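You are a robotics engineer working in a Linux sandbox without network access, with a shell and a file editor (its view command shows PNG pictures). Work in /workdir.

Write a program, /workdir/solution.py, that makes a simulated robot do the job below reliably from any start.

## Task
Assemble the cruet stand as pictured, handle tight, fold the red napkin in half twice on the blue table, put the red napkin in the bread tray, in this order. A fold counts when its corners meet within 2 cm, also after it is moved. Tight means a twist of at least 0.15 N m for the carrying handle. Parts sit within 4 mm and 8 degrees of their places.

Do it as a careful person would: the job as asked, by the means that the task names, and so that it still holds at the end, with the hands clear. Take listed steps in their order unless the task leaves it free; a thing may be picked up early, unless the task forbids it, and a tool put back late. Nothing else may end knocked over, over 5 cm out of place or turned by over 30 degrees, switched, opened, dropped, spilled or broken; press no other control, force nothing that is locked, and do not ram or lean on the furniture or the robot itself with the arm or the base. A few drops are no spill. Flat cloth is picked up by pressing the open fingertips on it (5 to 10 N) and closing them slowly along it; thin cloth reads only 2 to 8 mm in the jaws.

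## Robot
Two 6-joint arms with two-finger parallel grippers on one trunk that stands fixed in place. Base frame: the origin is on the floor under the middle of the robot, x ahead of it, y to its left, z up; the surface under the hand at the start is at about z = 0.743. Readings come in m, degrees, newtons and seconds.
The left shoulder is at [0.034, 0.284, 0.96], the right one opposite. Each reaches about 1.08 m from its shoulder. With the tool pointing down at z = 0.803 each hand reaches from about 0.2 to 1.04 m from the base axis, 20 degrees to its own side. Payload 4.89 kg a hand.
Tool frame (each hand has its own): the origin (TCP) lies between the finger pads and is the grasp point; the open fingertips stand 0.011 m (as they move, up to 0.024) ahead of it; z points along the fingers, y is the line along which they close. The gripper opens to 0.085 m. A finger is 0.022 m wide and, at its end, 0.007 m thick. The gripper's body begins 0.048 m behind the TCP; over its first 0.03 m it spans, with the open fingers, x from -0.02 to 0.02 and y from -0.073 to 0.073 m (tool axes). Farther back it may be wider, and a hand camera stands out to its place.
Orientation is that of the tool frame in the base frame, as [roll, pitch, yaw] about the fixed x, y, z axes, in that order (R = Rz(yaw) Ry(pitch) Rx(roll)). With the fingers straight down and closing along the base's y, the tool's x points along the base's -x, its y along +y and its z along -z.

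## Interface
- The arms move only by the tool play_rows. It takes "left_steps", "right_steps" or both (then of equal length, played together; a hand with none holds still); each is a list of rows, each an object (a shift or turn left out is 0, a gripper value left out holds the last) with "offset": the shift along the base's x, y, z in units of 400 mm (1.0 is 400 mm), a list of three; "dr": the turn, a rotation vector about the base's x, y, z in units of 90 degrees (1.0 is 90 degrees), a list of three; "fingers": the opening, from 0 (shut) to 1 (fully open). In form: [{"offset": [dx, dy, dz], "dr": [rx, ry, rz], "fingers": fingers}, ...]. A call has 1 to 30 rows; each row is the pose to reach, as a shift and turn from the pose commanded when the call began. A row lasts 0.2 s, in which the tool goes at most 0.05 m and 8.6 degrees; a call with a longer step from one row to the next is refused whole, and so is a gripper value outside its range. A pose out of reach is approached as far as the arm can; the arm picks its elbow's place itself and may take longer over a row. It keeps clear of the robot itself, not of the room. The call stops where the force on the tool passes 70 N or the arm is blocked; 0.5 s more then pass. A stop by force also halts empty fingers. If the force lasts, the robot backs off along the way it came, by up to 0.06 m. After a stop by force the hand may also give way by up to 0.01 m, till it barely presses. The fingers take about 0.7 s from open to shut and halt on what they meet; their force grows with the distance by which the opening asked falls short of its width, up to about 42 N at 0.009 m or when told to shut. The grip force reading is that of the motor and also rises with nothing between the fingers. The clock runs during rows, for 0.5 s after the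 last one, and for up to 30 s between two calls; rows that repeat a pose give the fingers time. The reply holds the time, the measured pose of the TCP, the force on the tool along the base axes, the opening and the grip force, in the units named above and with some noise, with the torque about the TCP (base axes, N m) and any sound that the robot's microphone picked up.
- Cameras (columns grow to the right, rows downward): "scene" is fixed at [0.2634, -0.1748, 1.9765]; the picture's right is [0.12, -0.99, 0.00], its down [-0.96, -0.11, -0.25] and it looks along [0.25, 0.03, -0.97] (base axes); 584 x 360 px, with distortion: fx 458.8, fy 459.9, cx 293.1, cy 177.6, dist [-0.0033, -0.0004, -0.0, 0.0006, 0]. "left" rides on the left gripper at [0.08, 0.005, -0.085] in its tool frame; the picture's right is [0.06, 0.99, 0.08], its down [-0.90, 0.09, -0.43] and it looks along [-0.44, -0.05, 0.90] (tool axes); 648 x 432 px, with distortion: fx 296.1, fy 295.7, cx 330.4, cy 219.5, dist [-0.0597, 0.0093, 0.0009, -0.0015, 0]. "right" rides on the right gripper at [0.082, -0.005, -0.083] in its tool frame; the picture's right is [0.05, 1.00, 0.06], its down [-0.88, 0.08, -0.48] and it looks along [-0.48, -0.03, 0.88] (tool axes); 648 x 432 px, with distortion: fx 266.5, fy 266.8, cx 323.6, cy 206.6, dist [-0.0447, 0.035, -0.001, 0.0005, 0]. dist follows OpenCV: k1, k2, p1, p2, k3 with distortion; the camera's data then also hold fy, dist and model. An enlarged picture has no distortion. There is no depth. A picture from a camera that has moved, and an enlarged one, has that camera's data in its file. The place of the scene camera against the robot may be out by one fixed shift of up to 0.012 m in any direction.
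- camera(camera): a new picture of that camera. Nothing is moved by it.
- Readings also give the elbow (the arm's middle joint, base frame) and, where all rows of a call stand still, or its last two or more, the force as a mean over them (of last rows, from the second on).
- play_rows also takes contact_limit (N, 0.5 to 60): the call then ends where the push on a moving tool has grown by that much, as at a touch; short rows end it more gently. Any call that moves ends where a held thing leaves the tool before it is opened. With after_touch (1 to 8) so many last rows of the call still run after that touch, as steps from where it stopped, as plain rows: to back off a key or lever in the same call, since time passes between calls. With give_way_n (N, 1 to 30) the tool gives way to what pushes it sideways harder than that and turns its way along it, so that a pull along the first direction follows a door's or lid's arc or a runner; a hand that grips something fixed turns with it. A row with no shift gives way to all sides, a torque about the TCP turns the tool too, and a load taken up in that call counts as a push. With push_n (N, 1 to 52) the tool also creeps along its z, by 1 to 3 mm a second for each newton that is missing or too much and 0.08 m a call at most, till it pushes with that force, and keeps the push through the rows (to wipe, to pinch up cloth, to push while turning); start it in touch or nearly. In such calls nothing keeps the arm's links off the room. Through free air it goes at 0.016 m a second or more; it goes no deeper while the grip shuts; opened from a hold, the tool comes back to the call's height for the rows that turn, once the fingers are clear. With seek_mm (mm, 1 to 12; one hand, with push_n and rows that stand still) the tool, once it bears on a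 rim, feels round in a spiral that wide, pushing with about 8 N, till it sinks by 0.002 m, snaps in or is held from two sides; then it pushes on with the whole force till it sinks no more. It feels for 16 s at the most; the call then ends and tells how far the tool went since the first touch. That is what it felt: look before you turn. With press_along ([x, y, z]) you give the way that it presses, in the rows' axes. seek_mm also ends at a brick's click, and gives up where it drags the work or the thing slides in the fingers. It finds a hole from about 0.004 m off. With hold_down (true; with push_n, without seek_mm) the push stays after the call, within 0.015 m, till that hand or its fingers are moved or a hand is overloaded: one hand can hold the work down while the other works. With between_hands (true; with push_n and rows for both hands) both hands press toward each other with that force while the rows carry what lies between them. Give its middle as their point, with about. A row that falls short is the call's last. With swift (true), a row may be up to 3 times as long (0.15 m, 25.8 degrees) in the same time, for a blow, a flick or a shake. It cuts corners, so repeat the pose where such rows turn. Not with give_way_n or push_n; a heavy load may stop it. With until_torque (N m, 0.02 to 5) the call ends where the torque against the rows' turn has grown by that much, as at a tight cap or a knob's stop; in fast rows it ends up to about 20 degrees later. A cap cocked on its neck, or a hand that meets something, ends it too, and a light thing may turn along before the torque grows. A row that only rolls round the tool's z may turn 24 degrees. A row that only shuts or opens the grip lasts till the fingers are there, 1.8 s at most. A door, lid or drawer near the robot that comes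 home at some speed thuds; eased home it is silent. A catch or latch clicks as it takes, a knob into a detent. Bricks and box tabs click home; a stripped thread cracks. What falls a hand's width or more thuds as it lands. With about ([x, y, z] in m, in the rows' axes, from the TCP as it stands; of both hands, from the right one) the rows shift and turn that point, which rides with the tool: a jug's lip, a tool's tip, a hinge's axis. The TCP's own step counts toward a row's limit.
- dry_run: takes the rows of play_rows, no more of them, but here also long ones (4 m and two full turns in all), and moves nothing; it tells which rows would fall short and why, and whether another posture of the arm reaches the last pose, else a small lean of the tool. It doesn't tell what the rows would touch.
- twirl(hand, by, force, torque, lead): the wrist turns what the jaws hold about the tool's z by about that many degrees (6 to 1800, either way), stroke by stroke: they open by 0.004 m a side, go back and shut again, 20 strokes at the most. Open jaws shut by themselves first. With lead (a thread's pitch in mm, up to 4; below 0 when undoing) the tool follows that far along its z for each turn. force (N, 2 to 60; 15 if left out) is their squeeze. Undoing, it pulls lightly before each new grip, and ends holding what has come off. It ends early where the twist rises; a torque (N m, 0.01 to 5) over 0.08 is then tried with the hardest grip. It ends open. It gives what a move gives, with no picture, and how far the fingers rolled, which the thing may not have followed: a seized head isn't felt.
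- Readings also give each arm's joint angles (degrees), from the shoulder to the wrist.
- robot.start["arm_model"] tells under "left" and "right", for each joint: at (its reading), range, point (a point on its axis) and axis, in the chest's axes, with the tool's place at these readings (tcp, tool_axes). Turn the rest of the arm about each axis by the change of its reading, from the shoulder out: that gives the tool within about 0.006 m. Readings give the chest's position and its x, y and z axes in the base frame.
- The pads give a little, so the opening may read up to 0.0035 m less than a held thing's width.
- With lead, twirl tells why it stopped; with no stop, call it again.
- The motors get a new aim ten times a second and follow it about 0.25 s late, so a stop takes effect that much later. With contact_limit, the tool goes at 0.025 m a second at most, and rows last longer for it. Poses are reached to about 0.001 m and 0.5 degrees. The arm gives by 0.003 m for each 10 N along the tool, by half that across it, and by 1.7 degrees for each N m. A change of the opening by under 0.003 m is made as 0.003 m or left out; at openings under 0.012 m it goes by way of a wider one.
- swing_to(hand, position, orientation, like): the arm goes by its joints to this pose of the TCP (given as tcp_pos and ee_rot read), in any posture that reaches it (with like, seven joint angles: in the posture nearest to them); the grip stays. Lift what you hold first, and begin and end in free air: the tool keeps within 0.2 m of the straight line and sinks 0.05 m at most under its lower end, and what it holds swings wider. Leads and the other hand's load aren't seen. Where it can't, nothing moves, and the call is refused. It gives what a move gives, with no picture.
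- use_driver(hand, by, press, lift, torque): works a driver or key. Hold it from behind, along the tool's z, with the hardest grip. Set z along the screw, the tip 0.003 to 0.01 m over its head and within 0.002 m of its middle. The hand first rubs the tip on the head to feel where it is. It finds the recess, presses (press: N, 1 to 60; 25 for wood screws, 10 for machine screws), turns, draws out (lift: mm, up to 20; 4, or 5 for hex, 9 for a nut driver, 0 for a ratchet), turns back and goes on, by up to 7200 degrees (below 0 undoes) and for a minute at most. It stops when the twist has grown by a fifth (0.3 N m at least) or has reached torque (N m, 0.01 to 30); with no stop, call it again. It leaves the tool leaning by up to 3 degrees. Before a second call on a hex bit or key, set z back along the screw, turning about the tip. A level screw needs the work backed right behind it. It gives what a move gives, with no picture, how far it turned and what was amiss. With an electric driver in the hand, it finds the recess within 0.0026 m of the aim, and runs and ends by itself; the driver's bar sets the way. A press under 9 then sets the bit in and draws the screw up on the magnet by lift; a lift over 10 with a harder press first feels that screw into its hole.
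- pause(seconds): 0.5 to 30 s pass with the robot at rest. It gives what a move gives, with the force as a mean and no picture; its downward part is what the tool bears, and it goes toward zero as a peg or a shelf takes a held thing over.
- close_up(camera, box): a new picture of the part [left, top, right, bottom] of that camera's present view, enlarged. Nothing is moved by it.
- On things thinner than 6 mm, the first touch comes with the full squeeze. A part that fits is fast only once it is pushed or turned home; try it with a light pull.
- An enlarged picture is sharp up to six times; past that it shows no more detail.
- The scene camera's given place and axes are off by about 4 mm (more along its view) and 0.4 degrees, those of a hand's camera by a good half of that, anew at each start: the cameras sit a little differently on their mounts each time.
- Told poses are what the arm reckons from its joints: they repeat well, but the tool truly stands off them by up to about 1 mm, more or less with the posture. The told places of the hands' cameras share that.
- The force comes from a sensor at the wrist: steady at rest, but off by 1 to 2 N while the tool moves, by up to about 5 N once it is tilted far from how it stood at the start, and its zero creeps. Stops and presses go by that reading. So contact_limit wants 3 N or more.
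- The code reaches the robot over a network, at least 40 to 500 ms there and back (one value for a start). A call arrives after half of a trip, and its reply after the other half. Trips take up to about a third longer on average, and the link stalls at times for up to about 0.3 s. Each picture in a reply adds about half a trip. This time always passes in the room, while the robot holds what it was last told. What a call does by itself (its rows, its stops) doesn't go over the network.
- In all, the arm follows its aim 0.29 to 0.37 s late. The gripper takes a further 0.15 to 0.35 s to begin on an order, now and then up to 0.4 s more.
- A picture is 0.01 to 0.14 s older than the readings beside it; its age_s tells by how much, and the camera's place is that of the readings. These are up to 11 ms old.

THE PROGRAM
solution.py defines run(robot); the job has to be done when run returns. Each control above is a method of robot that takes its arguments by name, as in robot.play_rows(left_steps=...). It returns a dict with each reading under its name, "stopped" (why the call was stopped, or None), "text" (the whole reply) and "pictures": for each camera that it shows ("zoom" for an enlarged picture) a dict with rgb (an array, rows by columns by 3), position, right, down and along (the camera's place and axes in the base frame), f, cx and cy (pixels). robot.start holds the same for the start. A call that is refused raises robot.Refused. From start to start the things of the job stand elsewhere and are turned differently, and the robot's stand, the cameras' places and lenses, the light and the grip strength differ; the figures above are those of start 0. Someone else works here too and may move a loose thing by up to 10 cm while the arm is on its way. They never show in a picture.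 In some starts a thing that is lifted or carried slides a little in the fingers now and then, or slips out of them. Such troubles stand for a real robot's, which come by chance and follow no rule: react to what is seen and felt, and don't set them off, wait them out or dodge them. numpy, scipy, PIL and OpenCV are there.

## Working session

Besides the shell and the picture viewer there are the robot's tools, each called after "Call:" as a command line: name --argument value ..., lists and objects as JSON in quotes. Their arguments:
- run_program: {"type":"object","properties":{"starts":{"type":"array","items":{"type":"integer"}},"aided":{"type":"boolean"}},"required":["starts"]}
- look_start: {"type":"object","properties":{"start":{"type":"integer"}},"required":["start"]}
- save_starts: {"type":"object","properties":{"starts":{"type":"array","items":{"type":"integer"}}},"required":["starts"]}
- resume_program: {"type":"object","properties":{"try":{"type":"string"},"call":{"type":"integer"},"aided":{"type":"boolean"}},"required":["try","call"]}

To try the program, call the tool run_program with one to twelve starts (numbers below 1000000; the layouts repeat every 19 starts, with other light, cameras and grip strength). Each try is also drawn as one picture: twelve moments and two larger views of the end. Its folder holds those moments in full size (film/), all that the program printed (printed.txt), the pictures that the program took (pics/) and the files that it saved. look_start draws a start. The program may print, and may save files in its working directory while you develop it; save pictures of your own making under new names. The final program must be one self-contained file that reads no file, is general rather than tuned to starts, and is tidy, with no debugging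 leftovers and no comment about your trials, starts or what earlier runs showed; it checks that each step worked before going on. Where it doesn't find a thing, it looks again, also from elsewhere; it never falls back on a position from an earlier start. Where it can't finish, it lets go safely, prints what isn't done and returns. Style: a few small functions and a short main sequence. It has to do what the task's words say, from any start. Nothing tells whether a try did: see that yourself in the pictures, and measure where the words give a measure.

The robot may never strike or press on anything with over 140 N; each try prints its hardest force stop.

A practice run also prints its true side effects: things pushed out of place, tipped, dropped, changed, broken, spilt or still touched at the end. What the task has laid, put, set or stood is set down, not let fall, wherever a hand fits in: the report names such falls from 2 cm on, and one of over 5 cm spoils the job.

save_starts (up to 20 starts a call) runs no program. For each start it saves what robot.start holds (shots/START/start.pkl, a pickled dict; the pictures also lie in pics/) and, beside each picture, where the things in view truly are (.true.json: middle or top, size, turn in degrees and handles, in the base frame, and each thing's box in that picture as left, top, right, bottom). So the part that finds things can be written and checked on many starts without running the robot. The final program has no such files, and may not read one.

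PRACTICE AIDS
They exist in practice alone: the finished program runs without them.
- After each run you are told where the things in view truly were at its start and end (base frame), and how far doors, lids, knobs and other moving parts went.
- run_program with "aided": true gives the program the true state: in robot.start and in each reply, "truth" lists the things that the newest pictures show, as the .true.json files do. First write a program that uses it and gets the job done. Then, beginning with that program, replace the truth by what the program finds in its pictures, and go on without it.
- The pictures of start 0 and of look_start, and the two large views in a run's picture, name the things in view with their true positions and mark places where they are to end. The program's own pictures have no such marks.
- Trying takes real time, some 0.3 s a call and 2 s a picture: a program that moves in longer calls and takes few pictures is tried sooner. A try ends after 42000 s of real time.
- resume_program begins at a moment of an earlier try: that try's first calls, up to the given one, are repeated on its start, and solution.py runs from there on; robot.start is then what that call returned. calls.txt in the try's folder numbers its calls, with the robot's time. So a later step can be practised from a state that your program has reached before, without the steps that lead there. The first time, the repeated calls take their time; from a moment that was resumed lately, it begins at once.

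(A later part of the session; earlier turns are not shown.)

```bash
cd /workdir && sed -n 1,520p solution.py
```

```text
"""Assemble the cruet stand, fold the napkin twice and lay it in the bread tray."""
from collections import namedtuple
from contextlib import suppress
from itertools import product

import cv2
import numpy as np
from scipy import ndimage
from scipy.optimize import least_squares
from scipy.spatial.transform import Rotation

UP = np.array([0.0, 0.0, 1.0])
SIDE = {"left": 1, "right": -1}
SHOULDER = {hand: np.array([0.06, 0.42 * side, 0.96]) for hand, side in SIDE.items()}
OPEN = 0.085
Pose = namedtuple("Pose", "pos rot width", defaults=[None])


class Failed(Exception):
    """A step did not work."""


# ---------------------------------------------------------------- geometry

def turn(axis, degrees):
    return Rotation.from_euler(axis, degrees, degrees=True).as_matrix()


def heading(vector):
    return np.degrees(np.arctan2(vector[1], vector[0]))


def towards(degrees):
    """Level unit vectors of these headings."""
    angle = np.radians(degrees)
    return np.stack([np.cos(angle), np.sin(angle), 0 * angle], -1)


def level(vector):
    return towards(heading(vector))


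def span(vector):
    """Level length."""
    return np.linalg.norm(np.asarray(vector)[..., :2], axis=-1)


def wrap(degrees, period=360):
    return (degrees + period / 2) % period - period / 2


def at_height(point, z):
    return np.array([point[0], point[1], z])


def tool(yaw, lean=0.0):
    """Fingers down, the camera opposite to yaw, the wrist leaning to the camera's side."""
    return turn("z", yaw) @ turn("y", 180 - lean)


def tip_lead(width):
    """How far the fingertips stand ahead of the TCP."""
    return np.interp(width, [0, 0.02, 0.04, 0.06, 0.075, OPEN],
                     [0.024, 0.0238, 0.0222, 0.0187, 0.0148, 0.011])


def tips_at(point, rot, width=None):
    return Pose(point - tip_lead(width or 0) * rot[:, 2], rot, width)


def posture(hand, pose):
    """The last joint's angle at a pose, and how much more the arm could stretch."""
    wrist = pose.pos - 0.243 * pose.rot[:, 2] - SHOULDER[hand]
    swing = np.degrees(np.arcsin(min(1, 0.133 / span(wrist))))
    across = towards(heading(wrist) + SIDE[hand] * swing + 90)
    link = np.cross(pose.rot[:, 2], across)
    arm = wrist - (wrist @ across) * across - 0.1 * link / np.linalg.norm(link)
    return wrap(90 - heading(across @ pose.rot)), 0.815 - np.linalg.norm(arm)


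def within_reach(hand, pose, margin=0.004):
    angle, slack = posture(hand, pose)
    return abs(angle) < 168 and slack > margin


def drawn_in(hand, pose):
    """A pose on the way, drawn toward the shoulder if it lies beyond the arm's reach."""
    lack = max(0.002 - posture(hand, pose)[1], 0)
    return pose._replace(pos=pose.pos + 1.1 * lack * level(SHOULDER[hand] - pose.pos))


def blend(hand, start, end):
    """Poses between two, rolling the way that the wrist allows, and the angle turned."""
    axis = np.cross(start.rot[:, 2], end.rot[:, 2])
    tilt = np.arctan2(np.linalg.norm(axis), start.rot[:, 2] @ end.rot[:, 2])
    axis *= tilt / max(np.linalg.norm(axis), 1e-9)

    def tilted(share):
        return Rotation.from_rotvec(share * axis).as_matrix() @ start.rot

    joint = posture(hand, end)[0] - posture(hand, start)[0]
    roll = joint + wrap(heading(end.rot[:, 0] @ tilted(1)) - joint)

    def between(share):
        return drawn_in(hand, Pose(start.pos + share * (end.pos - start.pos),
                                   tilted(share) @ turn("z", share * roll), end.width))

    return between, np.hypot(np.degrees(tilt), roll)


# ---------------------------------------------------------------- robot

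class View:
    """A hand camera's picture, with a correction for how the camera sits on the hand."""

    def __init__(self, picture, rot, mount):
        self.picture, self.rot = picture, rot
        self.eye = picture["position"] + rot @ mount[:3]
        axes = np.array([picture[name] for name in ("right", "down", "along")])
        self.axes = Rotation.from_rotvec(rot @ mount[3:]).apply(axes)

    def pixels(self, points):
        lens = self.picture
        x, y, depth = np.moveaxis((points - self.eye) @ self.axes.T, -1, 0)
        x, y = np.clip([x, y] / np.maximum(depth, 1e-3), -2, 2)
        k1, k2, p1, p2, k3 = lens.get("dist", np.zeros(5))
        r = np.minimum(x * x + y * y, 3)
        gain = 1 + r * (k1 + r * (k2 + r * k3)) + 2 * p1 * y + 2 * p2 * x
        return (lens["cx"] + lens["f"] * (x * gain + p2 * r),
                lens["cy"] + lens.get("fy", lens["f"]) * (y * gain + p1 * r))

    def colours(self, points):
        """Colours seen at a 2-D array of points; NaN outside the picture."""
        columns, rows = np.float32(self.pixels(points))
        return cv2.remap(np.float32(self.picture["rgb"]), columns, rows, cv2.INTER_LINEAR,
                         borderValue=(np.nan,) * 3)


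class Rig:
    """The robot with its latest readings."""

    def __init__(self, robot):
        self.robot = robot
        self.state, self.heard, self.attempt = dict(robot.start), "", 0
        self.mount = {hand: np.zeros(6) for hand in SIDE}
        self.first = {hand: (self.look(hand), self.pose(hand)) for hand in SIDE}

    def call(self, name, **arguments):
        reply = getattr(self.robot, name)(**arguments)
        self.state.update(reply)
        self.heard += str(reply.get("heard", ""))
        return reply

    def pose(self, hand):
        return Pose(np.array(self.state[hand + "_tcp_pos"]),
                    turn("xyz", self.state[hand + "_ee_rot"]))

    def tips(self, hand):
        """Where the fingertips are when they are shut."""
        pose = self.pose(hand)
        return pose.pos + tip_lead(0) * pose.rot[:, 2]

    def width(self, hand):
        return self.state[hand + "_gripper_width"]

    def eye(self, hand):
        """The camera's place in the tool frame."""
        view, pose = self.first[hand]
        return (view.eye - pose.pos) @ pose.rot

    def look(self, hand, point=None, radius=None):
        """A picture from a hand, enlarged round a point if one is given."""
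        if point is None:
            picture = self.call("camera", camera=hand)["pictures"][hand]
        else:
            (view, then), now = self.first[hand], self.pose(hand)
            point = then.pos + then.rot @ now.rot.T @ (point - now.pos)
            columns, rows = view.pixels(point + radius * np.r_[view.axes, -view.axes])
            height, width = view.picture["rgb"].shape[:2]
            box = np.clip([columns.min(), rows.min(), columns.max(), rows.max()],
                          0, [width, height] * 2).astype(int)
            picture = self.call("close_up", camera=hand, box=box.tolist())["pictures"]["zoom"]
        return View(picture, self.pose(hand).rot, self.mount[hand])

    def row(self, hand, pose):
        now = self.pose(hand)
        row = {"offset": ((pose.pos - now.pos) / 0.4).tolist(),
               "dr": (Rotation.from_matrix(pose.rot @ now.rot.T).as_rotvec() * 2 / np.pi).tolist()}
        if pose.width is not None:
            row["fingers"] = float(np.clip(pose.width / OPEN, 0, 1))
        return row

    def move(self, paths, step=0.04, **options):
        """Lead the hands together through their lists of poses; tells whether they arrived."""
        rows = [{hand: self.pose(hand) for hand in paths}]
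        for goals in zip(*paths.values()):
            legs, count = {}, 1
            for hand, goal in zip(paths, goals):
                legs[hand], angle = blend(hand, rows[-1][hand], goal)
                length = np.linalg.norm(goal.pos - rows[-1][hand].pos)
                count = max(count, int(np.ceil(max(length / step, angle / 7.2))))
            rows += [{hand: legs[hand]((i + 1) / count) for hand in paths} for i in range(count)]
        return all(self.play(rows[i:i + 30], options) for i in range(1, len(rows), 30))

    def play(self, rows, options, tolerance=0.004):
        """Play rows of poses, and the last one once more if the hands end beside it."""
        steps = {hand + "_steps": [self.row(hand, row[hand]) for row in rows] for hand in rows[0]}
        if self.call("play_rows", **steps, **options)["stopped"]:
            return False
        misses = [self.row(hand, goal) for hand, goal in rows[-1].items()]
        miss = max(np.linalg.norm([m["offset"], m["dr"]], axis=1) @ [0.4, 0.2] for m in misses)
        if tolerance < 0.008 and tolerance < miss < 0.018:
            return self.play(rows[-1:], options, 0.008)
        return miss < tolerance

    def go(self, hand, *poses, **options):
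        return self.move({hand: poses}, **options)

    def shift(self, hand, offset, **options):
        now = self.pose(hand)
        return self.go(hand, Pose(now.pos + offset, now.rot), **options)

    def grip(self, hands, *widths, **options):
        rows = [{"fingers": float(np.clip(width / OPEN, 0, 1))} for width in widths]
        return self.call("play_rows", **{hand + "_steps": rows for hand in hands}, **options)


def camera_over(rig, hand, eye, yaw, lean):
    """The pose that puts a hand's camera at a place, turned round if the reach asks for it."""
    rots = [tool(yaw + more, lean) for more in sorted(range(-180, 180, 20), key=abs)]
    for pose in (Pose(eye - rot @ rig.eye(hand), rot) for rot in rots):
        if within_reach(hand, pose, 0.015):
            return pose
    raise Failed("a view is out of reach")


# ---------------------------------------------------------------- seeing

CELL = 0.002


class Box(namedtuple("Box", "centre yaw size")):
    """A level rectangle; its size is given along its yaw and across it."""

    def point(self, ahead, left, up=0.0):
        local = np.stack(np.broadcast_arrays(ahead, left, up), -1)
        return self.centre + local @ turn("z", self.yaw).T

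    def local(self, points):
        return (points - self.centre) @ turn("z", self.yaw)

    def outside(self, points):
        """How far points lie outside; below zero within."""
        return np.max(abs(self.local(points)[..., :2]) - np.array(self.size) / 2, -1)

    def grid(self, cell=CELL):
        ahead, left = (np.arange(-side / 2, side / 2 + cell / 2, cell) for side in self.size)
        return self.point(ahead[:, None], left)


def log_colour(view, points):
    return np.log(view.colours(points) + 10)


def cover(view, points):
    """From 0 where a view shows the blue table to 1 where it shows anything else."""
    small = cv2.resize(view.picture["rgb"], (108, 72), interpolation=cv2.INTER_AREA)
    lit = np.log(small[small[..., 2] > 45] + 10.0)
    blueness = 2 * lit[:, 2] - lit[:, 0] - lit[:, 1]
    change = log_colour(view, points) - np.median(lit[blueness >= np.quantile(blueness, 0.9)], 0)
    unlike = np.maximum(change[..., :2].max(-1) - change[..., 2], -0.5 - change[..., 2])
    return np.clip(np.nan_to_num(unlike, nan=1) / 0.3 - 0.5, 0, 1)


def looks(view, points):
    """Colours, with the most weight on whether they are the table's."""
    return np.dstack([cover(view, points), 0.12 * np.sqrt(view.colours(points))])


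def cover_all(views, points):
    """Where none of the views shows the table."""
    return np.min([ndimage.uniform_filter(cover(view, points), 2) for view in views], 0) > 0.2


def scan(signal, view, points, normals, reach):
    """Offsets along the normals to a colour's sharpest change or a value's steepest fall."""
    steps = np.linspace(-reach, reach, 61)
    values = signal(view, points[:, None] + steps[:, None] * normals[:, None])
    slope = 5 * np.nan_to_num(ndimage.gaussian_filter1d(values, 2, axis=1, order=1))
    strength = np.linalg.norm(slope, axis=-1) if slope.ndim == 3 else -slope
    return steps[strength.argmax(1)], strength.max(1)


def robust_solve(matrix, values, noise):
    """A linear fit that ignores outliers, and the share of values that agree with it."""
    fit = least_squares(lambda x: matrix @ x - values, np.zeros(matrix.shape[1]),
                        loss="soft_l1", f_scale=noise)
    fit = least_squares(lambda x: matrix @ x - values, fit.x, loss="arctan", f_scale=noise)
    return fit.x, abs(fit.fun) < 2 * noise


def fit_box(view, box, reach, noise):
    """Fit a box to an outline on the blue table; gives the share of the outline found too."""
    for _ in range(2):
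        normal = towards(np.repeat([0, 90, 180, 270], 30))
        along = np.tile(np.linspace(-0.42, 0.42, 30), 4) * (abs(normal[:, 1::-1]) @ box.size)
        local = normal * [*box.size, 0] / 2 + along[:, None] * np.cross(UP, normal)
        offset, strength = scan(cover, view, box.point(*local.T),
                                normal @ turn("z", box.yaw).T, reach)
        matrix = np.c_[normal[:, :2], -along, abs(normal[:, :2]) @ box.size / 2]
        seen = strength > 0.3
        x, agrees = robust_solve(matrix * seen[:, None], offset * seen, noise)
        box = Box(box.point(*x[:2]), box.yaw + np.degrees(x[2]), (1 + x[3]) * np.array(box.size))
        reach = max(reach / 2, 6 * noise)
    return box, np.mean(agrees & seen)


def find_box(covered, allowed, grid, sizes, yaws):
    """The box of one of these sizes that is best filled and has the table all round it."""
    best, side = (-np.inf, None), 2 * CELL * (0.85 * np.max(sizes) // CELL)
    offsets = Box(np.zeros(3), heading(grid[1, 0] - grid[0, 0]), (side, side)).grid()
    for size, yaw in product(sizes, yaws):
        outside = Box(np.zeros(3), yaw, size).outside(offsets)
        within, border = outside < -0.003, abs(outside - 0.011) < 0.008
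        weights = 2 * within / within.sum() - border / border.sum()
        score = cv2.filter2D(np.float32(covered), -1, weights) - 9 * ~allowed
        if score.max() > best[0]:
            best = score.max(), Box(grid.reshape(-1, 3)[score.argmax()], yaw, np.array(size))
    return best[1]


def ring(centre, radius, count=24):
    return centre + radius * towards(np.arange(count) * 360 / count)


def fit_outline(view, centre, outline, reach, gap, yaws=(0,)):
    """Find a level outline near a point; gives its place, its yaw and the share that shows."""
    normals = np.cross(np.roll(outline, -1, 0) - np.roll(outline, 1, 0), UP)
    normals /= span(normals)[:, None]
    places = Box(centre, 0, [2 * reach] * 2).grid(0.8 * gap).reshape(-1, 1, 3)

    def contrast(yaw):
        inner, outer = (looks(view, places + (outline + side * normals) @ turn("z", yaw).T)
                        for side in (-gap, gap))
        return np.minimum(np.nan_to_num(np.linalg.norm(inner - outer, axis=-1)), 280 * gap).mean(1)

    scores = np.array([contrast(yaw) for yaw in yaws])
    centre, yaw = places[scores.max(0).argmax(), 0], yaws[scores.max(1).argmax()]
    matrix = np.c_[normals + UP, np.cross(outline, normals)[:, 2].round(6)]
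    for _ in range(2):
        rot = turn("z", yaw)
        offset, strength = scan(looks, view, centre + outline @ rot.T, normals @ rot.T, 2.2 * gap)
        x, agrees = robust_solve(matrix, offset, gap / 3)
        centre, yaw = centre + rot @ at_height(x, 0), yaw + np.degrees(x[3])
    return centre, yaw, np.mean(agrees & (strength > 0.04)) * (abs(x[2]) < 1.2 * gap)


def fit_circle(view, centre, radius, reach):
    return fit_outline(view, centre, ring(0, radius, 48), reach, 0.0009)[::2]


def on_plane(view, pixels, z):
    """Where the rays of these pixels meet a height."""
    lens = view.picture
    matrix = [[lens["f"], 0, lens["cx"]], [0, lens.get("fy", lens["f"]), lens["cy"]], [0, 0, 1]]
    flat = cv2.undistortPoints(pixels[:, None], np.array(matrix), np.array(lens["dist"]))[:, 0]
    rays = np.c_[flat, np.ones(len(flat))] @ view.axes
    return view.eye + rays * (z - view.eye[2]) / rays[:, 2:]


def fit_mount(views, napkin):
    """The camera correction with which all views put the napkin's checks at the same places."""
    cell, patch = 0.001, napkin._replace(size=(0.28, 0.28))
    maps = [np.nan_to_num(log_colour(view, patch.grid(cell))[..., 1], nan=3) for view in views]
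    maps = [np.uint8(128 + 120 * np.tanh(3 * (m - ndimage.gaussian_filter(m, 14)))) for m in maps]
    marks = cv2.goodFeaturesToTrack(maps[0], 120, 0.2, 15, blockSize=9)
    pixels = []
    for view, image in zip(views, maps):
        moved = cv2.calcOpticalFlowPyrLK(maps[0], image, marks, None, maxLevel=1)[0][:, 0]
        pixels.append(np.stack(view.pixels(patch.point(*(moved.T[::-1] * cell - 0.14))), -1))

    def scatter(mount):
        points = np.array([on_plane(View(view.picture, view.rot, mount), seen, patch.centre[2])
                           for view, seen in zip(views, pixels)])
        return np.r_[(points[1:] - points[0])[..., :2].ravel(), 0.03 * mount]

    mount = least_squares(scatter, np.zeros(6), loss="soft_l1", f_scale=0.0005).x
    return least_squares(scatter, mount, loss="cauchy", f_scale=0.0003).x


# ---------------------------------------------------------------- the table

TABLE, NAPKIN = (0.61, 1.025), 0.323
ROUGH_HEIGHT = 0.743


def require(done, complaint):
    if not done:
        raise Failed(complaint)


def rise(rig, hand, z):
    climb = z - rig.pose(hand).pos[2]
    if climb > 0.005:
        rig.shift(hand, climb * UP)


def park(rig, hand):
    rise(rig, hand, ROUGH_HEIGHT + 0.22)
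    rig.go(hand, Pose(np.array([0.48, 0.45 * SIDE[hand], ROUGH_HEIGHT + 0.33]), tool(0)))


def let_go(rig):
    """Set down what a hand still holds, and lift the hands clear."""
    for hand in SIDE:
        if rig.state[hand + "_finger_force"] > 3 and 0.0008 < rig.width(hand) < 0.07:
            height = rig.tips(hand)[2] - ROUGH_HEIGHT
            rig.shift(hand, -(height + 0.01) * UP, contact_limit=4, step=0.01)
            rig.grip([hand], rig.width(hand) + 0.016)
    for hand in SIDE:
        rise(rig, hand, ROUGH_HEIGHT + 0.22)


def persist(rig, attempts, step, *arguments):
    """Try a step till it works, letting go after each failure."""
    for rig.attempt in range(attempts):
        try:
            return step(*arguments)
        except (Failed, rig.robot.Refused, ValueError, cv2.error) as trouble:
            let_go(rig)
            require(rig.attempt < attempts - 1, str(trouble))
            print("Trying again:", trouble)


def look_down(rig, hand, point, height, radius=None, yaw=0.0, lean=-15.0):
    """A picture with the hand's camera right over a point."""
    pose = camera_over(rig, hand, point + height * UP, yaw, lean)
    rise(rig, hand, min(pose.pos[2], ROUGH_HEIGHT + 0.21))
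    rig.go(hand, pose)
    require(np.linalg.norm(rig.pose(hand).pos - pose.pos) < 0.03, "a view cannot be reached")
    return rig.look(hand, point, radius) if radius else rig.look(hand)


def table_outline(covered, grid):
    """The rectangle round the table-sized blue area, its yaw pointing away from the robot."""
    blue = ndimage.binary_opening(~covered, iterations=2)
    near = span(grid - grid.mean((0, 1))) < 0.4
    rough = find_box(blue, near, grid, [TABLE], range(-12, 13))
    points = grid[blue & (rough.outside(grid) < 0.008)]
    require(len(points) * CELL ** 2 > 0.1, "the blue table is not in view")
    centre, size, angle = cv2.minAreaRect(np.float32(points[:, :2]))
    return Box(at_height(centre, grid[0, 0, 2]), wrap(angle, 90), np.sort(size))


def feel_height(rig, hand, point):
    """The height of the surface at a point, by a light touch."""
    rot = tool(0)
    require(rig.go(hand, tips_at(point + 0.22 * UP, rot, 0), tips_at(point + 0.03 * UP, rot, 0)),
            "the way down to the table is blocked")
    presses = (rig.call("play_rows", **{hand + "_steps": [{}] * 10}, push_n=5) for _ in range(7))
    require(any(reply[hand + "_mean force"][2] > 3 for reply in presses), "the table is not felt")
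    z = rig.tips(hand)[2]
    rig.go(hand, tips_at(point + 0.03 * UP, rot), tips_at(point + 0.2 * UP, rot, OPEN))
    return z


def calibrate(rig, hand, napkin):
    """Learn how a hand's camera sits from four views of the napkin."""
    stations = (0, 0.36, -20), (-120, 0.28, 0), (0, 0.28, 0), (120, 0.28, 0)
    views = [look_down(rig, hand, napkin.centre - 0.05 * towards(yaw), height, yaw=yaw, lean=lean)
             for yaw, height, lean in stations]
    mount = fit_mount(views, napkin)
    if np.linalg.norm(mount[:3]) < 0.015 and np.linalg.norm(mount[3:]) < 0.03:
        rig.mount[hand] = mount


def find_table(rig):
    """The table's top and the napkin on it; calibrates both hand cameras."""
    views = [view for view, _ in rig.first.values()]
    for x, y in np.array([(0.6, 0.24), (0.68, 0.3)]) + 0.05 * rig.attempt:
        eyes = {hand: np.array([x, y * side, ROUGH_HEIGHT + 0.45]) for hand, side in SIDE.items()}
        rig.move({hand: [camera_over(rig, hand, eyes[hand], 0, -18)._replace(width=OPEN)]
                  for hand in SIDE})
        views += [rig.look(hand) for hand in SIDE]
    grid = Box(np.array([0.72, 0, ROUGH_HEIGHT]), 0, (1.0, 1.7)).grid()
    covered = cover_all(views, grid)
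    table = table_outline(covered, grid)
    napkin = find_box(covered, table.outside(grid) < -0.1, grid, [[NAPKIN] * 2], range(-44, 45, 4))
    park(rig, "left")
    z = feel_height(rig, "right", napkin.centre)
    napkin = napkin._replace(centre=at_height(napkin.centre, z + 0.001))
    calibrate(rig, "right", napkin)
    park(rig, "right")
    calibrate(rig, "left", napkin)
    table = table._replace(centre=at_height(table.centre, z - 0.001), size=table.size + 0.1)
    return table_outline(cover_all(views, table.grid()), table.grid()), napkin


# ---------------------------------------------------------------- finding the kit

# In mm at the kit's nominal size: a part's radius by height, the rim that shows from above and
# its height, where the fingertips end on it and its width there, where it is held when it lies,
# and the heights of its foot over the table where it enters its place and where it is home.
Shape = namedtuple("Shape", "levels radii radius rim tips width waist entry home")
SHAPES = {
    "cruet": Shape((0, 54, 66.5, 78, 92, 96), (22.2, 23.5, 20, 10, 10, 11.9),
                   6.85, 96, 77, 23.8, 42, 26, 12),
    "handle": Shape((0, 4, 20, 98, 104, 122, 128), (12.2, 12.2, 4.7, 4.7, 13.2, 13.2, 6.5),
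                    13.3, 118, 96, 26.2, 112, 38, 29),
    "pot": Shape((0, 42, 49, 53), (16, 16.5, 13.5, 7), 16.5, 40, 26, 33, 30, 26, 12),
    "cork": Shape((0, 10, 11, 23), (6, 6.6, 10.3, 10.3), 10.3, 22, 14, 20.6, 17, 108, 96),
}
SLANTED_CORK = (0.5, 3, 11, 13, 23.5, 26, 27.5), (2.5, 6, 6.6, 10.3, 10.3, 7.5, 3)
STAND_SIZE, STAND_TOP = np.array([0.132, 0.160]), 0.026
SOCKETS = {"cruet": (0.0317, 0.0437, 0.0242), "pot": (-0.0369, 0.0437, 0.0172)}
NAMES = {"cruet": ("oil cruet", "vinegar cruet"), "pot": ("salt pot", "paprika pot")}
ORDER = ("handle", *NAMES["cruet"], *NAMES["pot"], "cork", "cork")
RED_LIMIT = {"cruet": 0.05, "pot": 0.4}
HAND = "left"
TIGHT = 0.22
```

```bash
cd /workdir && sed -n 520,930p solution.py
```

```text
TIGHT = 0.22
Part = namedtuple("Part", "name shape foot axis", defaults=[UP])


def redness(view, points):
    colours = log_colour(view, points[None])[0]
    return np.mean(np.nan_to_num(colours[:, 0] - colours[:, 1]))


def name_of(kind, view, points):
    return NAMES[kind][int(redness(view, points) > RED_LIMIT[kind])] if kind in NAMES else kind


def waist_of(part):
    return part.foot + part.shape.waist * part.axis


def gap_to(part, points):
    """How far points lie outside a part."""
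    levels, radii = part.shape.levels, np.maximum.accumulate(part.shape.radii[::-1])[::-1]
    along = (points - part.foot) @ part.axis
    aside = np.linalg.norm(np.cross(points - part.foot, part.axis), axis=-1)
    return np.max([aside - np.interp(along, levels, radii), along - levels[-1], -along], 0)


def silhouette(levels, radii):
    """Evenly spaced points round a lying part."""
    corners = np.c_[np.r_[levels, levels[::-1], levels[0]], np.r_[-radii, radii[::-1], -radii[0]]]
    run = np.r_[0, np.cumsum(span(np.diff(corners, axis=0)))]
    marks = np.linspace(0, run[-1], 64, endpoint=False)
    return np.stack([np.interp(marks, run, values) for values in (*corners.T, 0 * run)], -1)


class Kit:
    """What is known of the stand and its parts."""

    def __init__(self, rig, table, napkin):
        self.rig, self.table, self.napkin = rig, table, napkin
        self.z = table.centre[2]
        self.corner = Box(table.point(*table.size * [-0.5, 0.5]), table.yaw, None)
        self.grid = Box(self.corner.point(0.25, -0.28, 0.012), table.yaw, (0.7, 0.8)).grid()
        self.stand = self.scale = self.leaflet = self.before = None
        self.sockets, self.loose, self.fitted, self.blocked = {"handle": (0, 0)}, [], [], []

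    def shape(self, kind):
        return Shape(*(self.scale / 1000 * np.array(sizes) for sizes in SHAPES[kind]))

    def place(self, socket, height):
        """The point of a part's place at a height over the table."""
        return at_height(self.stand.point(*self.sockets[socket][:2]), self.z + height)

    def parts(self):
        return self.loose + [Part(socket, shape, self.place(socket, shape.home))
                             for socket, shape in self.fitted]

    def changed(self, views):
        """Where all views show other colours than in the first survey."""
        maps = np.array([log_colour(view, self.grid) for view in views])
        self.before = maps if self.before is None else self.before
        change = maps - self.before
        change = abs(change - np.nanmedian(change, (1, 2), keepdims=True)).max(-1)
        return ndimage.uniform_filter(np.nan_to_num(np.fmin.reduce(change)), 3) > 0.17

    def survey(self):
        """Look over the table's left half and find the leaflet, the stand and the loose parts."""
        shift = 0.01 * (self.rig.attempt // 2)
        spots = ((0.08, 0.36), (0.08, 0.17), (0.08, 0), (0.3, 0), (0.3, 0.15), (0.28, 0.33))
        views = [look_down(self.rig, HAND, self.corner.point(ahead + shift, -right - shift), 0.35)
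                 for ahead, right in spots]
        grid, covered = self.grid, cover_all(views, self.grid)
        ahead, left, _ = np.moveaxis(self.corner.local(grid), -1, 0)
        open_rows = covered[:, abs(left[0] + 0.26) < 0.16].mean(1) < 0.85
        self.leaflet = ahead[open_rows & (ahead[:, 0] < 0.52), 0].max()
        self.napkin = find_box(covered, span(grid - self.napkin.centre) < 0.12, grid,
                               [self.napkin.size], self.napkin.yaw + np.arange(-12, 13, 3))
        bare = (self.napkin.outside(grid) > 0.008) & (self.table.outside(grid) < 0)
        sizes = np.outer([self.scale] if self.scale else [0.95, 1.02, 1.09], STAND_SIZE)
        self.measure_stand(find_box(covered, bare & (ahead < self.leaflet) & (left > -0.5), grid,
                                    sizes, range(-90, 90, 6)))
        bare &= self.stand.outside(grid) > 0.004
        bare &= left > self.corner.local(self.napkin.centre)[1]
        things = np.where(bare, covered & ~ndimage.grey_opening(covered, 33), self.changed(views))
        self.list_parts(things & (ahead > 0) & (ahead < self.leaflet + 0.03), bare)

    def list_parts(self, things, bare):
        """Look closely at the marked spots, first on the bare table, till all parts are found."""
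        depth, fits = CELL * ndimage.distance_transform_edt(things), []
        self.loose, sure = [], []
        while len(sure) + len(self.fitted) < len(ORDER) and len(fits) < 14:
            for part in sure + self.parts()[len(self.loose):]:
                for height in np.linspace(0, part.shape.levels[-1], 12):
                    near = span(self.grid - part.foot - height * part.axis)
                    depth[near < part.shape.radii.max() + 0.006] = 0
            if depth.max() < 0.005:
                break
            spot = self.grid.reshape(-1, 3)[np.argmax(depth + bare * (depth >= 0.005))]
            depth[span(self.grid - spot) < 0.02] = 0
            with suppress(Failed):
                fits.append(self.examine(spot, SHAPES))
            self.loose, sure, wanted = [], [], list(ORDER[len(self.fitted):])
            for share, part in sorted(fits, key=lambda fit: -fit[0]):
                apart = all(gap_to(other, waist_of(part)) > 0.004 for other in self.parts())
                if share > 0.58 and part.name in wanted and apart:
                    wanted.remove(part.name)
                    self.loose.append(part)
                    sure += [part] * int(share > 0.74)

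    def measure_stand(self, rough):
        """Fit the stand's outline from above; reads its sockets' colours the first time."""
        top = at_height(rough.centre, self.z + STAND_TOP * (self.scale or 1))
        view = look_down(self.rig, HAND, top, 0.3, 0.13)
        stand, share = fit_box(view, rough._replace(centre=top), 0.018, 0.0004)
        scale = stand.size[0] / STAND_SIZE[0]
        if self.stand is None and share > 0.6 and abs(scale - 1) < 0.13:
            self.scale, self.stand = scale, self.read_sockets(view, stand, scale)
        require(self.stand and share > 0.4 and abs(scale - self.scale) < 0.02,
                "the cruet stand is not found")
        self.stand = stand._replace(yaw=self.stand.yaw + wrap(stand.yaw - self.stand.yaw, 180))

    def read_sockets(self, view, stand, scale):
        """Turn the stand's frame to its large sockets, and note which colour is where."""
        def rims(kind):
            ahead, left, radius = scale * np.array(SOCKETS[kind])
            return [(ahead, side * left, radius) for side in (1, -1)]

        stand = max(stand, stand._replace(yaw=stand.yaw + 180), key=lambda box: sum(
            fit_circle(view, box.point(*rim[:2]), rim[2], 0.002)[1]
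            for kind in SOCKETS for rim in rims(kind)))
        for kind, names in NAMES.items():
            self.sockets.update(zip(names, sorted(rims(kind), key=lambda rim: redness(
                view, ring(stand.point(*rim[:2], -0.015), 0.006)))))
        return stand

    def standing(self, view, kind, spot, reach):
        """How surely a view from above shows this kind of part on end near a spot, and the part."""
        shape = self.shape(kind)
        centre, share = fit_circle(view, spot + shape.rim * UP, shape.radius, reach)
        top = log_colour(view, ring(centre, np.linspace(0, 0.005, 9)[:, None, None])).max(-1)
        body = ring(centre, 0.67 * shape.radii.max())
        if kind == "cruet":
            lip = ring(centre, 1.35 * shape.radius)[None]
            share *= np.median(log_colour(view, lip).max(-1)) - np.median(top) > 0.2
        elif kind == "pot":
            share *= 1.1 * (np.median(top) - np.quantile(top, 0.03) > 0.3)
        share *= np.median(cover(view, body[None])) > 0.2
        if kind == "cork" and fit_circle(view, centre, shape.radii[0], 0.002)[1] > 0.65:
            return share - 0.1, Part(kind, shape, centre, -UP)
        return share - 0.1, Part(name_of(kind, view, body), shape, at_height(centre, spot[2]))

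    def lying(self, view, kind, spot):
        """How surely a view from above shows this kind of part on its side, and the part."""
        shape = self.shape(kind)
        levels, radii = np.array(SLANTED_CORK) * self.scale / 1000 if kind == "cork" else shape[:2]
        waist, yaw, share = fit_outline(view, spot + radii.max() * UP,
                                        silhouette(levels - shape.waist, radii),
                                        radii.max() + 0.008, 0.002, range(0, 360, 4))
        axis = turn("z", yaw) @ turn("y", 75 if kind == "cork" else 89.5) @ UP
        name = name_of(kind, view, ring(waist - 0.5 * shape.waist * axis, 0.6 * radii.max()))
        return share + 2 * levels[-1] - 0.13, Part(name, shape, waist - shape.waist * axis, axis)

    def examine(self, spot, kinds):
        """How surely a look from above shows one of these kinds of part at a spot, and the part."""
        spot = at_height(spot, self.stand.centre[2] if self.stand.outside(spot) < 0 else self.z)
        view = look_down(self.rig, HAND, spot + 0.05 * UP, 0.27, 0.05)
        fits = [self.standing(view, kind, spot, 0.018) for kind in kinds]
        if max(share for share, _ in fits) < 0.75:
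            view = self.rig.look(HAND, spot, 0.13)
            fits += [self.lying(view, kind, spot) for kind in kinds]
        return max(fits, key=lambda fit: fit[0] + 5 * fit[1].shape.radii.max())

    def clearance(self, points, without=None):
        """How far these points stay from what stands on and beside the table."""
        height = points[..., 2] - self.z
        ahead, left, _ = np.moveaxis(self.corner.local(points), -1, 0)
        past = ahead - self.leaflet
        gaps = [np.maximum(self.stand.outside(points), height - STAND_TOP * self.scale),
                np.maximum(-past, 0.5 * height - 0.86 * past - 0.01),
                np.maximum(0.04 - left, height - 0.06), np.maximum(0.08 - left, height - 0.14)]
        gaps += [gap_to(part, points) for part in self.parts() if part is not without]
        return np.min(gaps, 0).min(-1)


# ---------------------------------------------------------------- assembling the kit

def hand_points(width):
    """Points on the outside of the hand, its camera and the wrist, in the tool frame."""
    def plate(x, y, z):
        xs, ys = (np.linspace(*ends, int(np.ptp(ends) / 0.012) + 2) for ends in (x, y))
        return np.stack(np.meshgrid(xs, np.r_[ys, -ys], z), -1).reshape(-1, 3)

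    half = width / 2
    return np.vstack([plate((-0.011, 0.011), (half, half + 0.008), [0.024, 0.005]),
                      plate((-0.014, 0.014), (half, half + 0.017), [-0.014]),
                      plate((-0.02, 0.02), (half, half + 0.03), [-0.03]),
                      plate((-0.02, 0.02), (0, 0.068), [-0.05]),
                      plate((0.04, 0.115), (0, 0.03), [-0.062]),
                      *(ring(-back * UP, 0.04 + 0.02 * (back > 0.2), 16)
                        for back in np.arange(0.078, 0.3, 0.02))])


def placed(pose, points):
    return pose.pos + points @ pose.rot.T


def raised(pose, by, width=None):
    return Pose(pose.pos + by * UP, pose.rot, width)


def room(kit, pose, points, part):
    """The room round the hand at a pose, counted up to 15 mm; less where it was blocked before."""
    if not (within_reach(HAND, pose) and within_reach(HAND, raised(pose, 0.06))):
        return -1
    blocked = sum(span(pose.pos - other.pos) < 0.02 and np.sum(pose.rot * other.rot) > 2.8
                  for other in kit.blocked)
    over_table = placed(pose, points[points[:, 2] < -0.04])[:, 2].min() - kit.z - 0.005
    return min(kit.clearance(placed(pose, points), part), over_table, 0.015) - 0.03 * blocked


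def holds(rig, width):
    return abs(rig.width(HAND) + 0.001 - width) < 0.005


def take(kit, part, pose, width):
    """Come down on a part and grip it; gives the part as it lies in the tool frame."""
    rig = kit.rig
    rise(rig, HAND, kit.z + 0.2)
    rig.go(HAND, Pose(at_height(pose.pos, kit.z + 0.2), pose.rot, width + 0.014))
    if not (rig.go(HAND, raised(pose, 0.05)) and rig.go(HAND, pose, contact_limit=5)):
        kit.blocked.append(pose)
        raise Failed(f"the way to the {part.name} is blocked")
    now = rig.pose(HAND)
    rig.grip([HAND], width + 0.006, width + 0.001, width - 0.004, 0)
    if not holds(rig, width):
        release(rig, max(width, rig.width(HAND)), 0.05)
        raise Failed(f"the {part.name} is not in the fingers")
    return part._replace(foot=(part.foot - now.pos) @ now.rot * [1, 0, 1], axis=part.axis @ now.rot)


def release(rig, width, lift):
    rig.grip([HAND], rig.width(HAND) + 0.003, width + 0.012)
    rig.shift(HAND, lift * UP, step=0.015)


def free_pose(kit, part, held, lean):
    """The pose, at this lean, that puts the held part on the table with the most room round it."""
    points = hand_points(kit.rig.width(HAND) + 0.02)
    spine = held.foot + np.linspace(0, held.shape.levels[-1], 9)[:, None] * held.axis
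    height = kit.z + span(tool(0, lean) @ held.axis) * held.shape.radii.max()
    spots, ways = kit.grid[::8, ::8].reshape(-1, 1, 3), []
    for yaw in range(-150, 151, 15):
        rot = tool(yaw, lean)
        ground = spots + (spine - held.foot) @ rot.T * [1, 1, 0]
        free = np.min([kit.napkin.outside(ground) + 0.01, -kit.table.outside(ground) - 0.05,
                       (ground - kit.napkin.centre)[..., 1]], (0, 2))
        free = np.minimum(free, kit.clearance(ground, part)) - 0.02 * (rot @ held.axis)[1]
        for i in np.argsort(-free)[:12]:
            pose = Pose(at_height(spots[i, 0], height) - rot @ held.foot, rot)
            ways.append((free[i] + 3 * room(kit, pose, points, part) - 1e-5 * abs(yaw), pose))
    return max(ways, key=lambda way: way[0])[1]


def set_aside(kit, part, held, lean):
    """Set the held part down on a free spot; gives where its waist then is."""
    rig, pose, high = kit.rig, free_pose(kit, part, held, lean), kit.z + 0.25
    width = rig.width(HAND)
    rise(rig, HAND, high)
    rig.go(HAND, pose._replace(pos=at_height(pose.pos, high)), raised(pose, 0.04), step=0.025)
    require(holds(rig, width), f"the {part.name} slipped out of the fingers")
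    rig.go(HAND, raised(pose, -0.008), contact_limit=4, step=0.003)
    release(rig, max(width, part.shape.width), 0.06)
    return placed(pose, waist_of(held))


def stand_up(kit, part):
    """Turn a fallen part a quarter toward upright, or if it is hemmed in, lay it in the open."""
    shape, ways = part.shape, []
    tilt = min(np.degrees(np.arccos(part.axis[2])), 90)
    yaws = [heading(part.axis)] if span(part.axis) else range(0, 180, 30)
    grips = [(shape.waist, lean) for lean in range(-75, 50, 10)]
    grips += [(max(shape.waist / 2, 0.016), lean) for lean in range(-35, 40, 10)]
    for (along, lean), yaw, side in product(grips, yaws, (1, -1)):
        rot, middle = tool(yaw + 90 + 90 * side, lean), part.foot + along * part.axis
        width = 2 * np.interp(along, shape.levels, shape.radii)
        tips = middle + 0.008 * rot[:, 2]
        tips[2] = max(tips[2], kit.z + 0.003 + 0.011 * span(rot[:, 2]))
        pose, points = tips_at(tips, rot), hand_points(width + 0.014)
        score, turned = room(kit, pose, points, part) + 0.02 * along, lean - side * tilt
        ways.append((score - 1e-4 * abs(lean), pose, width, lean))
        heights = (points - (part.foot - pose.pos) @ rot) @ tool(0, turned)[2]
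        if heights.min() + shape.width * (part.axis[2] < 0) > 0.002:
            ways.append((score + 0.012 - 1e-5 * abs(turned), pose, width, turned))
    _, pose, width, lean = max(ways, key=lambda way: way[0])
    return set_aside(kit, part, take(kit, part, pose, width), lean)


def locate(kit, name):
    """A fresh look at a loose part, which is stood up if it has fallen."""
    known = [part for part in kit.loose if part.name == name]
    require(known, f"the {name} is not found")
    part = max(known, key=lambda part: part.axis[2])
    spot = waist_of(part)
    for _ in range(5):
        share, seen = kit.examine(spot, name.split()[-1:])
        require(share > 0.58 and seen.name == name, f"the {name} is no longer where it was")
        kit.loose, part = [seen if other is part else other for other in kit.loose], seen
        if part.axis[2] == 1:
            return part
        spot = stand_up(kit, part)
    raise Failed(f"the {name} does not stay upright")


def plan_grasp(kit, part, home):
    """Poses to take a standing part and to leave it at its home, with the most room."""
    points = hand_points(part.shape.width + 0.014)
    behind = points[points[:, 2] < 0.02]
    best, yaws = (-np.inf,), np.arange(-170, 180, 10)
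    for lean in (0,) if part.name == "handle" else (0, 12, 24, -12):
        takes, leaves = ([tips_at(foot + part.shape.tips * UP, tool(yaw, lean)) for yaw in yaws]
                         for foot in (part.foot, home))
        first = np.array([room(kit, pose, points, part) for pose in takes])[:, None]
        second = np.array([room(kit, pose, behind, part) for pose in leaves])
        score = (first + second + np.minimum(first, second) - 2e-4 * abs(lean)
                 - 1e-5 * (abs(yaws - yaws[:, None]) + 0.3 * abs(yaws)))
        i, j = np.unravel_index(score.argmax(), score.shape)
        if score[i, j] > best[0]:
            best = score[i, j], takes[i], leaves[j]
    return best[1:]


def carry(kit, part, start, end):
    """Bring a held part from one pose to another, clear of the things between them."""
    between, _ = blend(HAND, start, end)
    load = (ring(part.foot, part.shape.radii.max()) - start.pos) @ start.rot
    points = np.r_[hand_points(part.shape.width), load]
    way = np.vstack([placed(pose._replace(pos=at_height(pose.pos, 0)), points)
                     for pose in map(between, np.linspace(0, 1, 25))])
    for z in max(start.pos[2] + 0.04, end.pos[2]) + np.arange(0, 0.2, 0.01):
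        if kit.clearance(way + z * UP, part) > 0.01:
            break
    kit.rig.go(HAND, *(Pose(at_height(p.pos, z), p.rot) for p in (start, end)), step=0.025)
    require(holds(kit.rig, part.shape.width), f"the {part.name} slipped out of the fingers")
    return kit.rig.go(HAND, end)


def push(rig, force, rows=8, **options):
    rig.call("play_rows", **{HAND + "_steps": [{}] * rows}, push_n=force, press_along=[0, 0, -1],
             **options)


def insert(rig, held, home):
    """Lower a held part into its place, feeling for it if it lands on the rim."""
    def short():
        return placed(rig.pose(HAND), held.foot) - home

    depth = held.shape.entry - held.shape.home
    for height in (depth + 0.004, -0.001):
        rig.shift(HAND, height * UP - short(), contact_limit=5, step=0.004)
    if short()[2] > depth / 2:
        push(rig, 10, 5, seek_mm=5)
    if short()[2] < depth - 0.003:
        push(rig, 6)
    return "snap" in rig.heard or -0.007 < short()[2] < depth - 0.003


def screw_tight(rig, width):
    """Turn the handle in long strokes, bearing down so that the stand stays put."""
    for _ in range(9):
        start = rig.pose(HAND)
        joint = posture(HAND, start)[0]
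        rows = [{"dr": [0, 0, -angle / 90]} for angle in range(0, 300, 10) if joint + angle < 150]
        reply = rig.call("play_rows", **{HAND + "_steps": rows or [{}]},
                         push_n=18, until_torque=TIGHT)
        if "torque" in str(reply["stopped"]) and posture(HAND, rig.pose(HAND))[0] < joint + 35:
            return True
        rig.grip([HAND], width + 0.014)
        rig.go(HAND, Pose(start.pos, turn("z", joint + 150) @ start.rot))
        rig.grip([HAND], width + 0.003, 0)
        require(holds(rig, width), "the handle is not in the fingers")
    return False


def seated(kit, name, home):
    """The part, if a look from above shows it in its place."""
    kind = name.split()[-1]
    view = look_down(kit.rig, HAND, at_height(home, kit.z + 0.09), 0.24, 0.04)
    share, part = kit.standing(view, kind, home, 0.006)
    if kind == "handle" and share <= 0.58:
        flat_top = home + part.shape.levels[-1] * UP, 0.6 * part.shape.radius
        centre, share = fit_circle(view, *flat_top, 0.004)
        part = part._replace(foot=at_height(centre, home[2]))
    right = part.name == name and part.axis[2] == 1 and span(part.foot - home) < 0.004
    return part if share > 0.58 and right else None


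def put_home(kit, part, home):
    """Take a part, put it in its place and let go; if it won't go there, set it aside."""
    rig, shape = kit.rig, part.shape
    start, end = plan_grasp(kit, part, home)
    held, rig.heard = take(kit, part, start, shape.width), ""
    if not (carry(kit, part, start, raised(end, shape.entry - shape.home + 0.02))
            and insert(rig, held, home)
            and (part.name != "handle" or screw_tight(rig, shape.width))):
        set_aside(kit, part, held, np.degrees(np.arcsin(-start.rot[2, 0])))
        raise Failed(f"the {part.name} does not go home")
    release(rig, shape.width, shape.levels[-1] - shape.tips + 0.025)
    kit.loose = [other for other in kit.loose if other is not part]


def fit_part(kit, name):
    """Put a part in the stand and see that it sits there."""
    if kit.rig.attempt or kit.stand is None:
```

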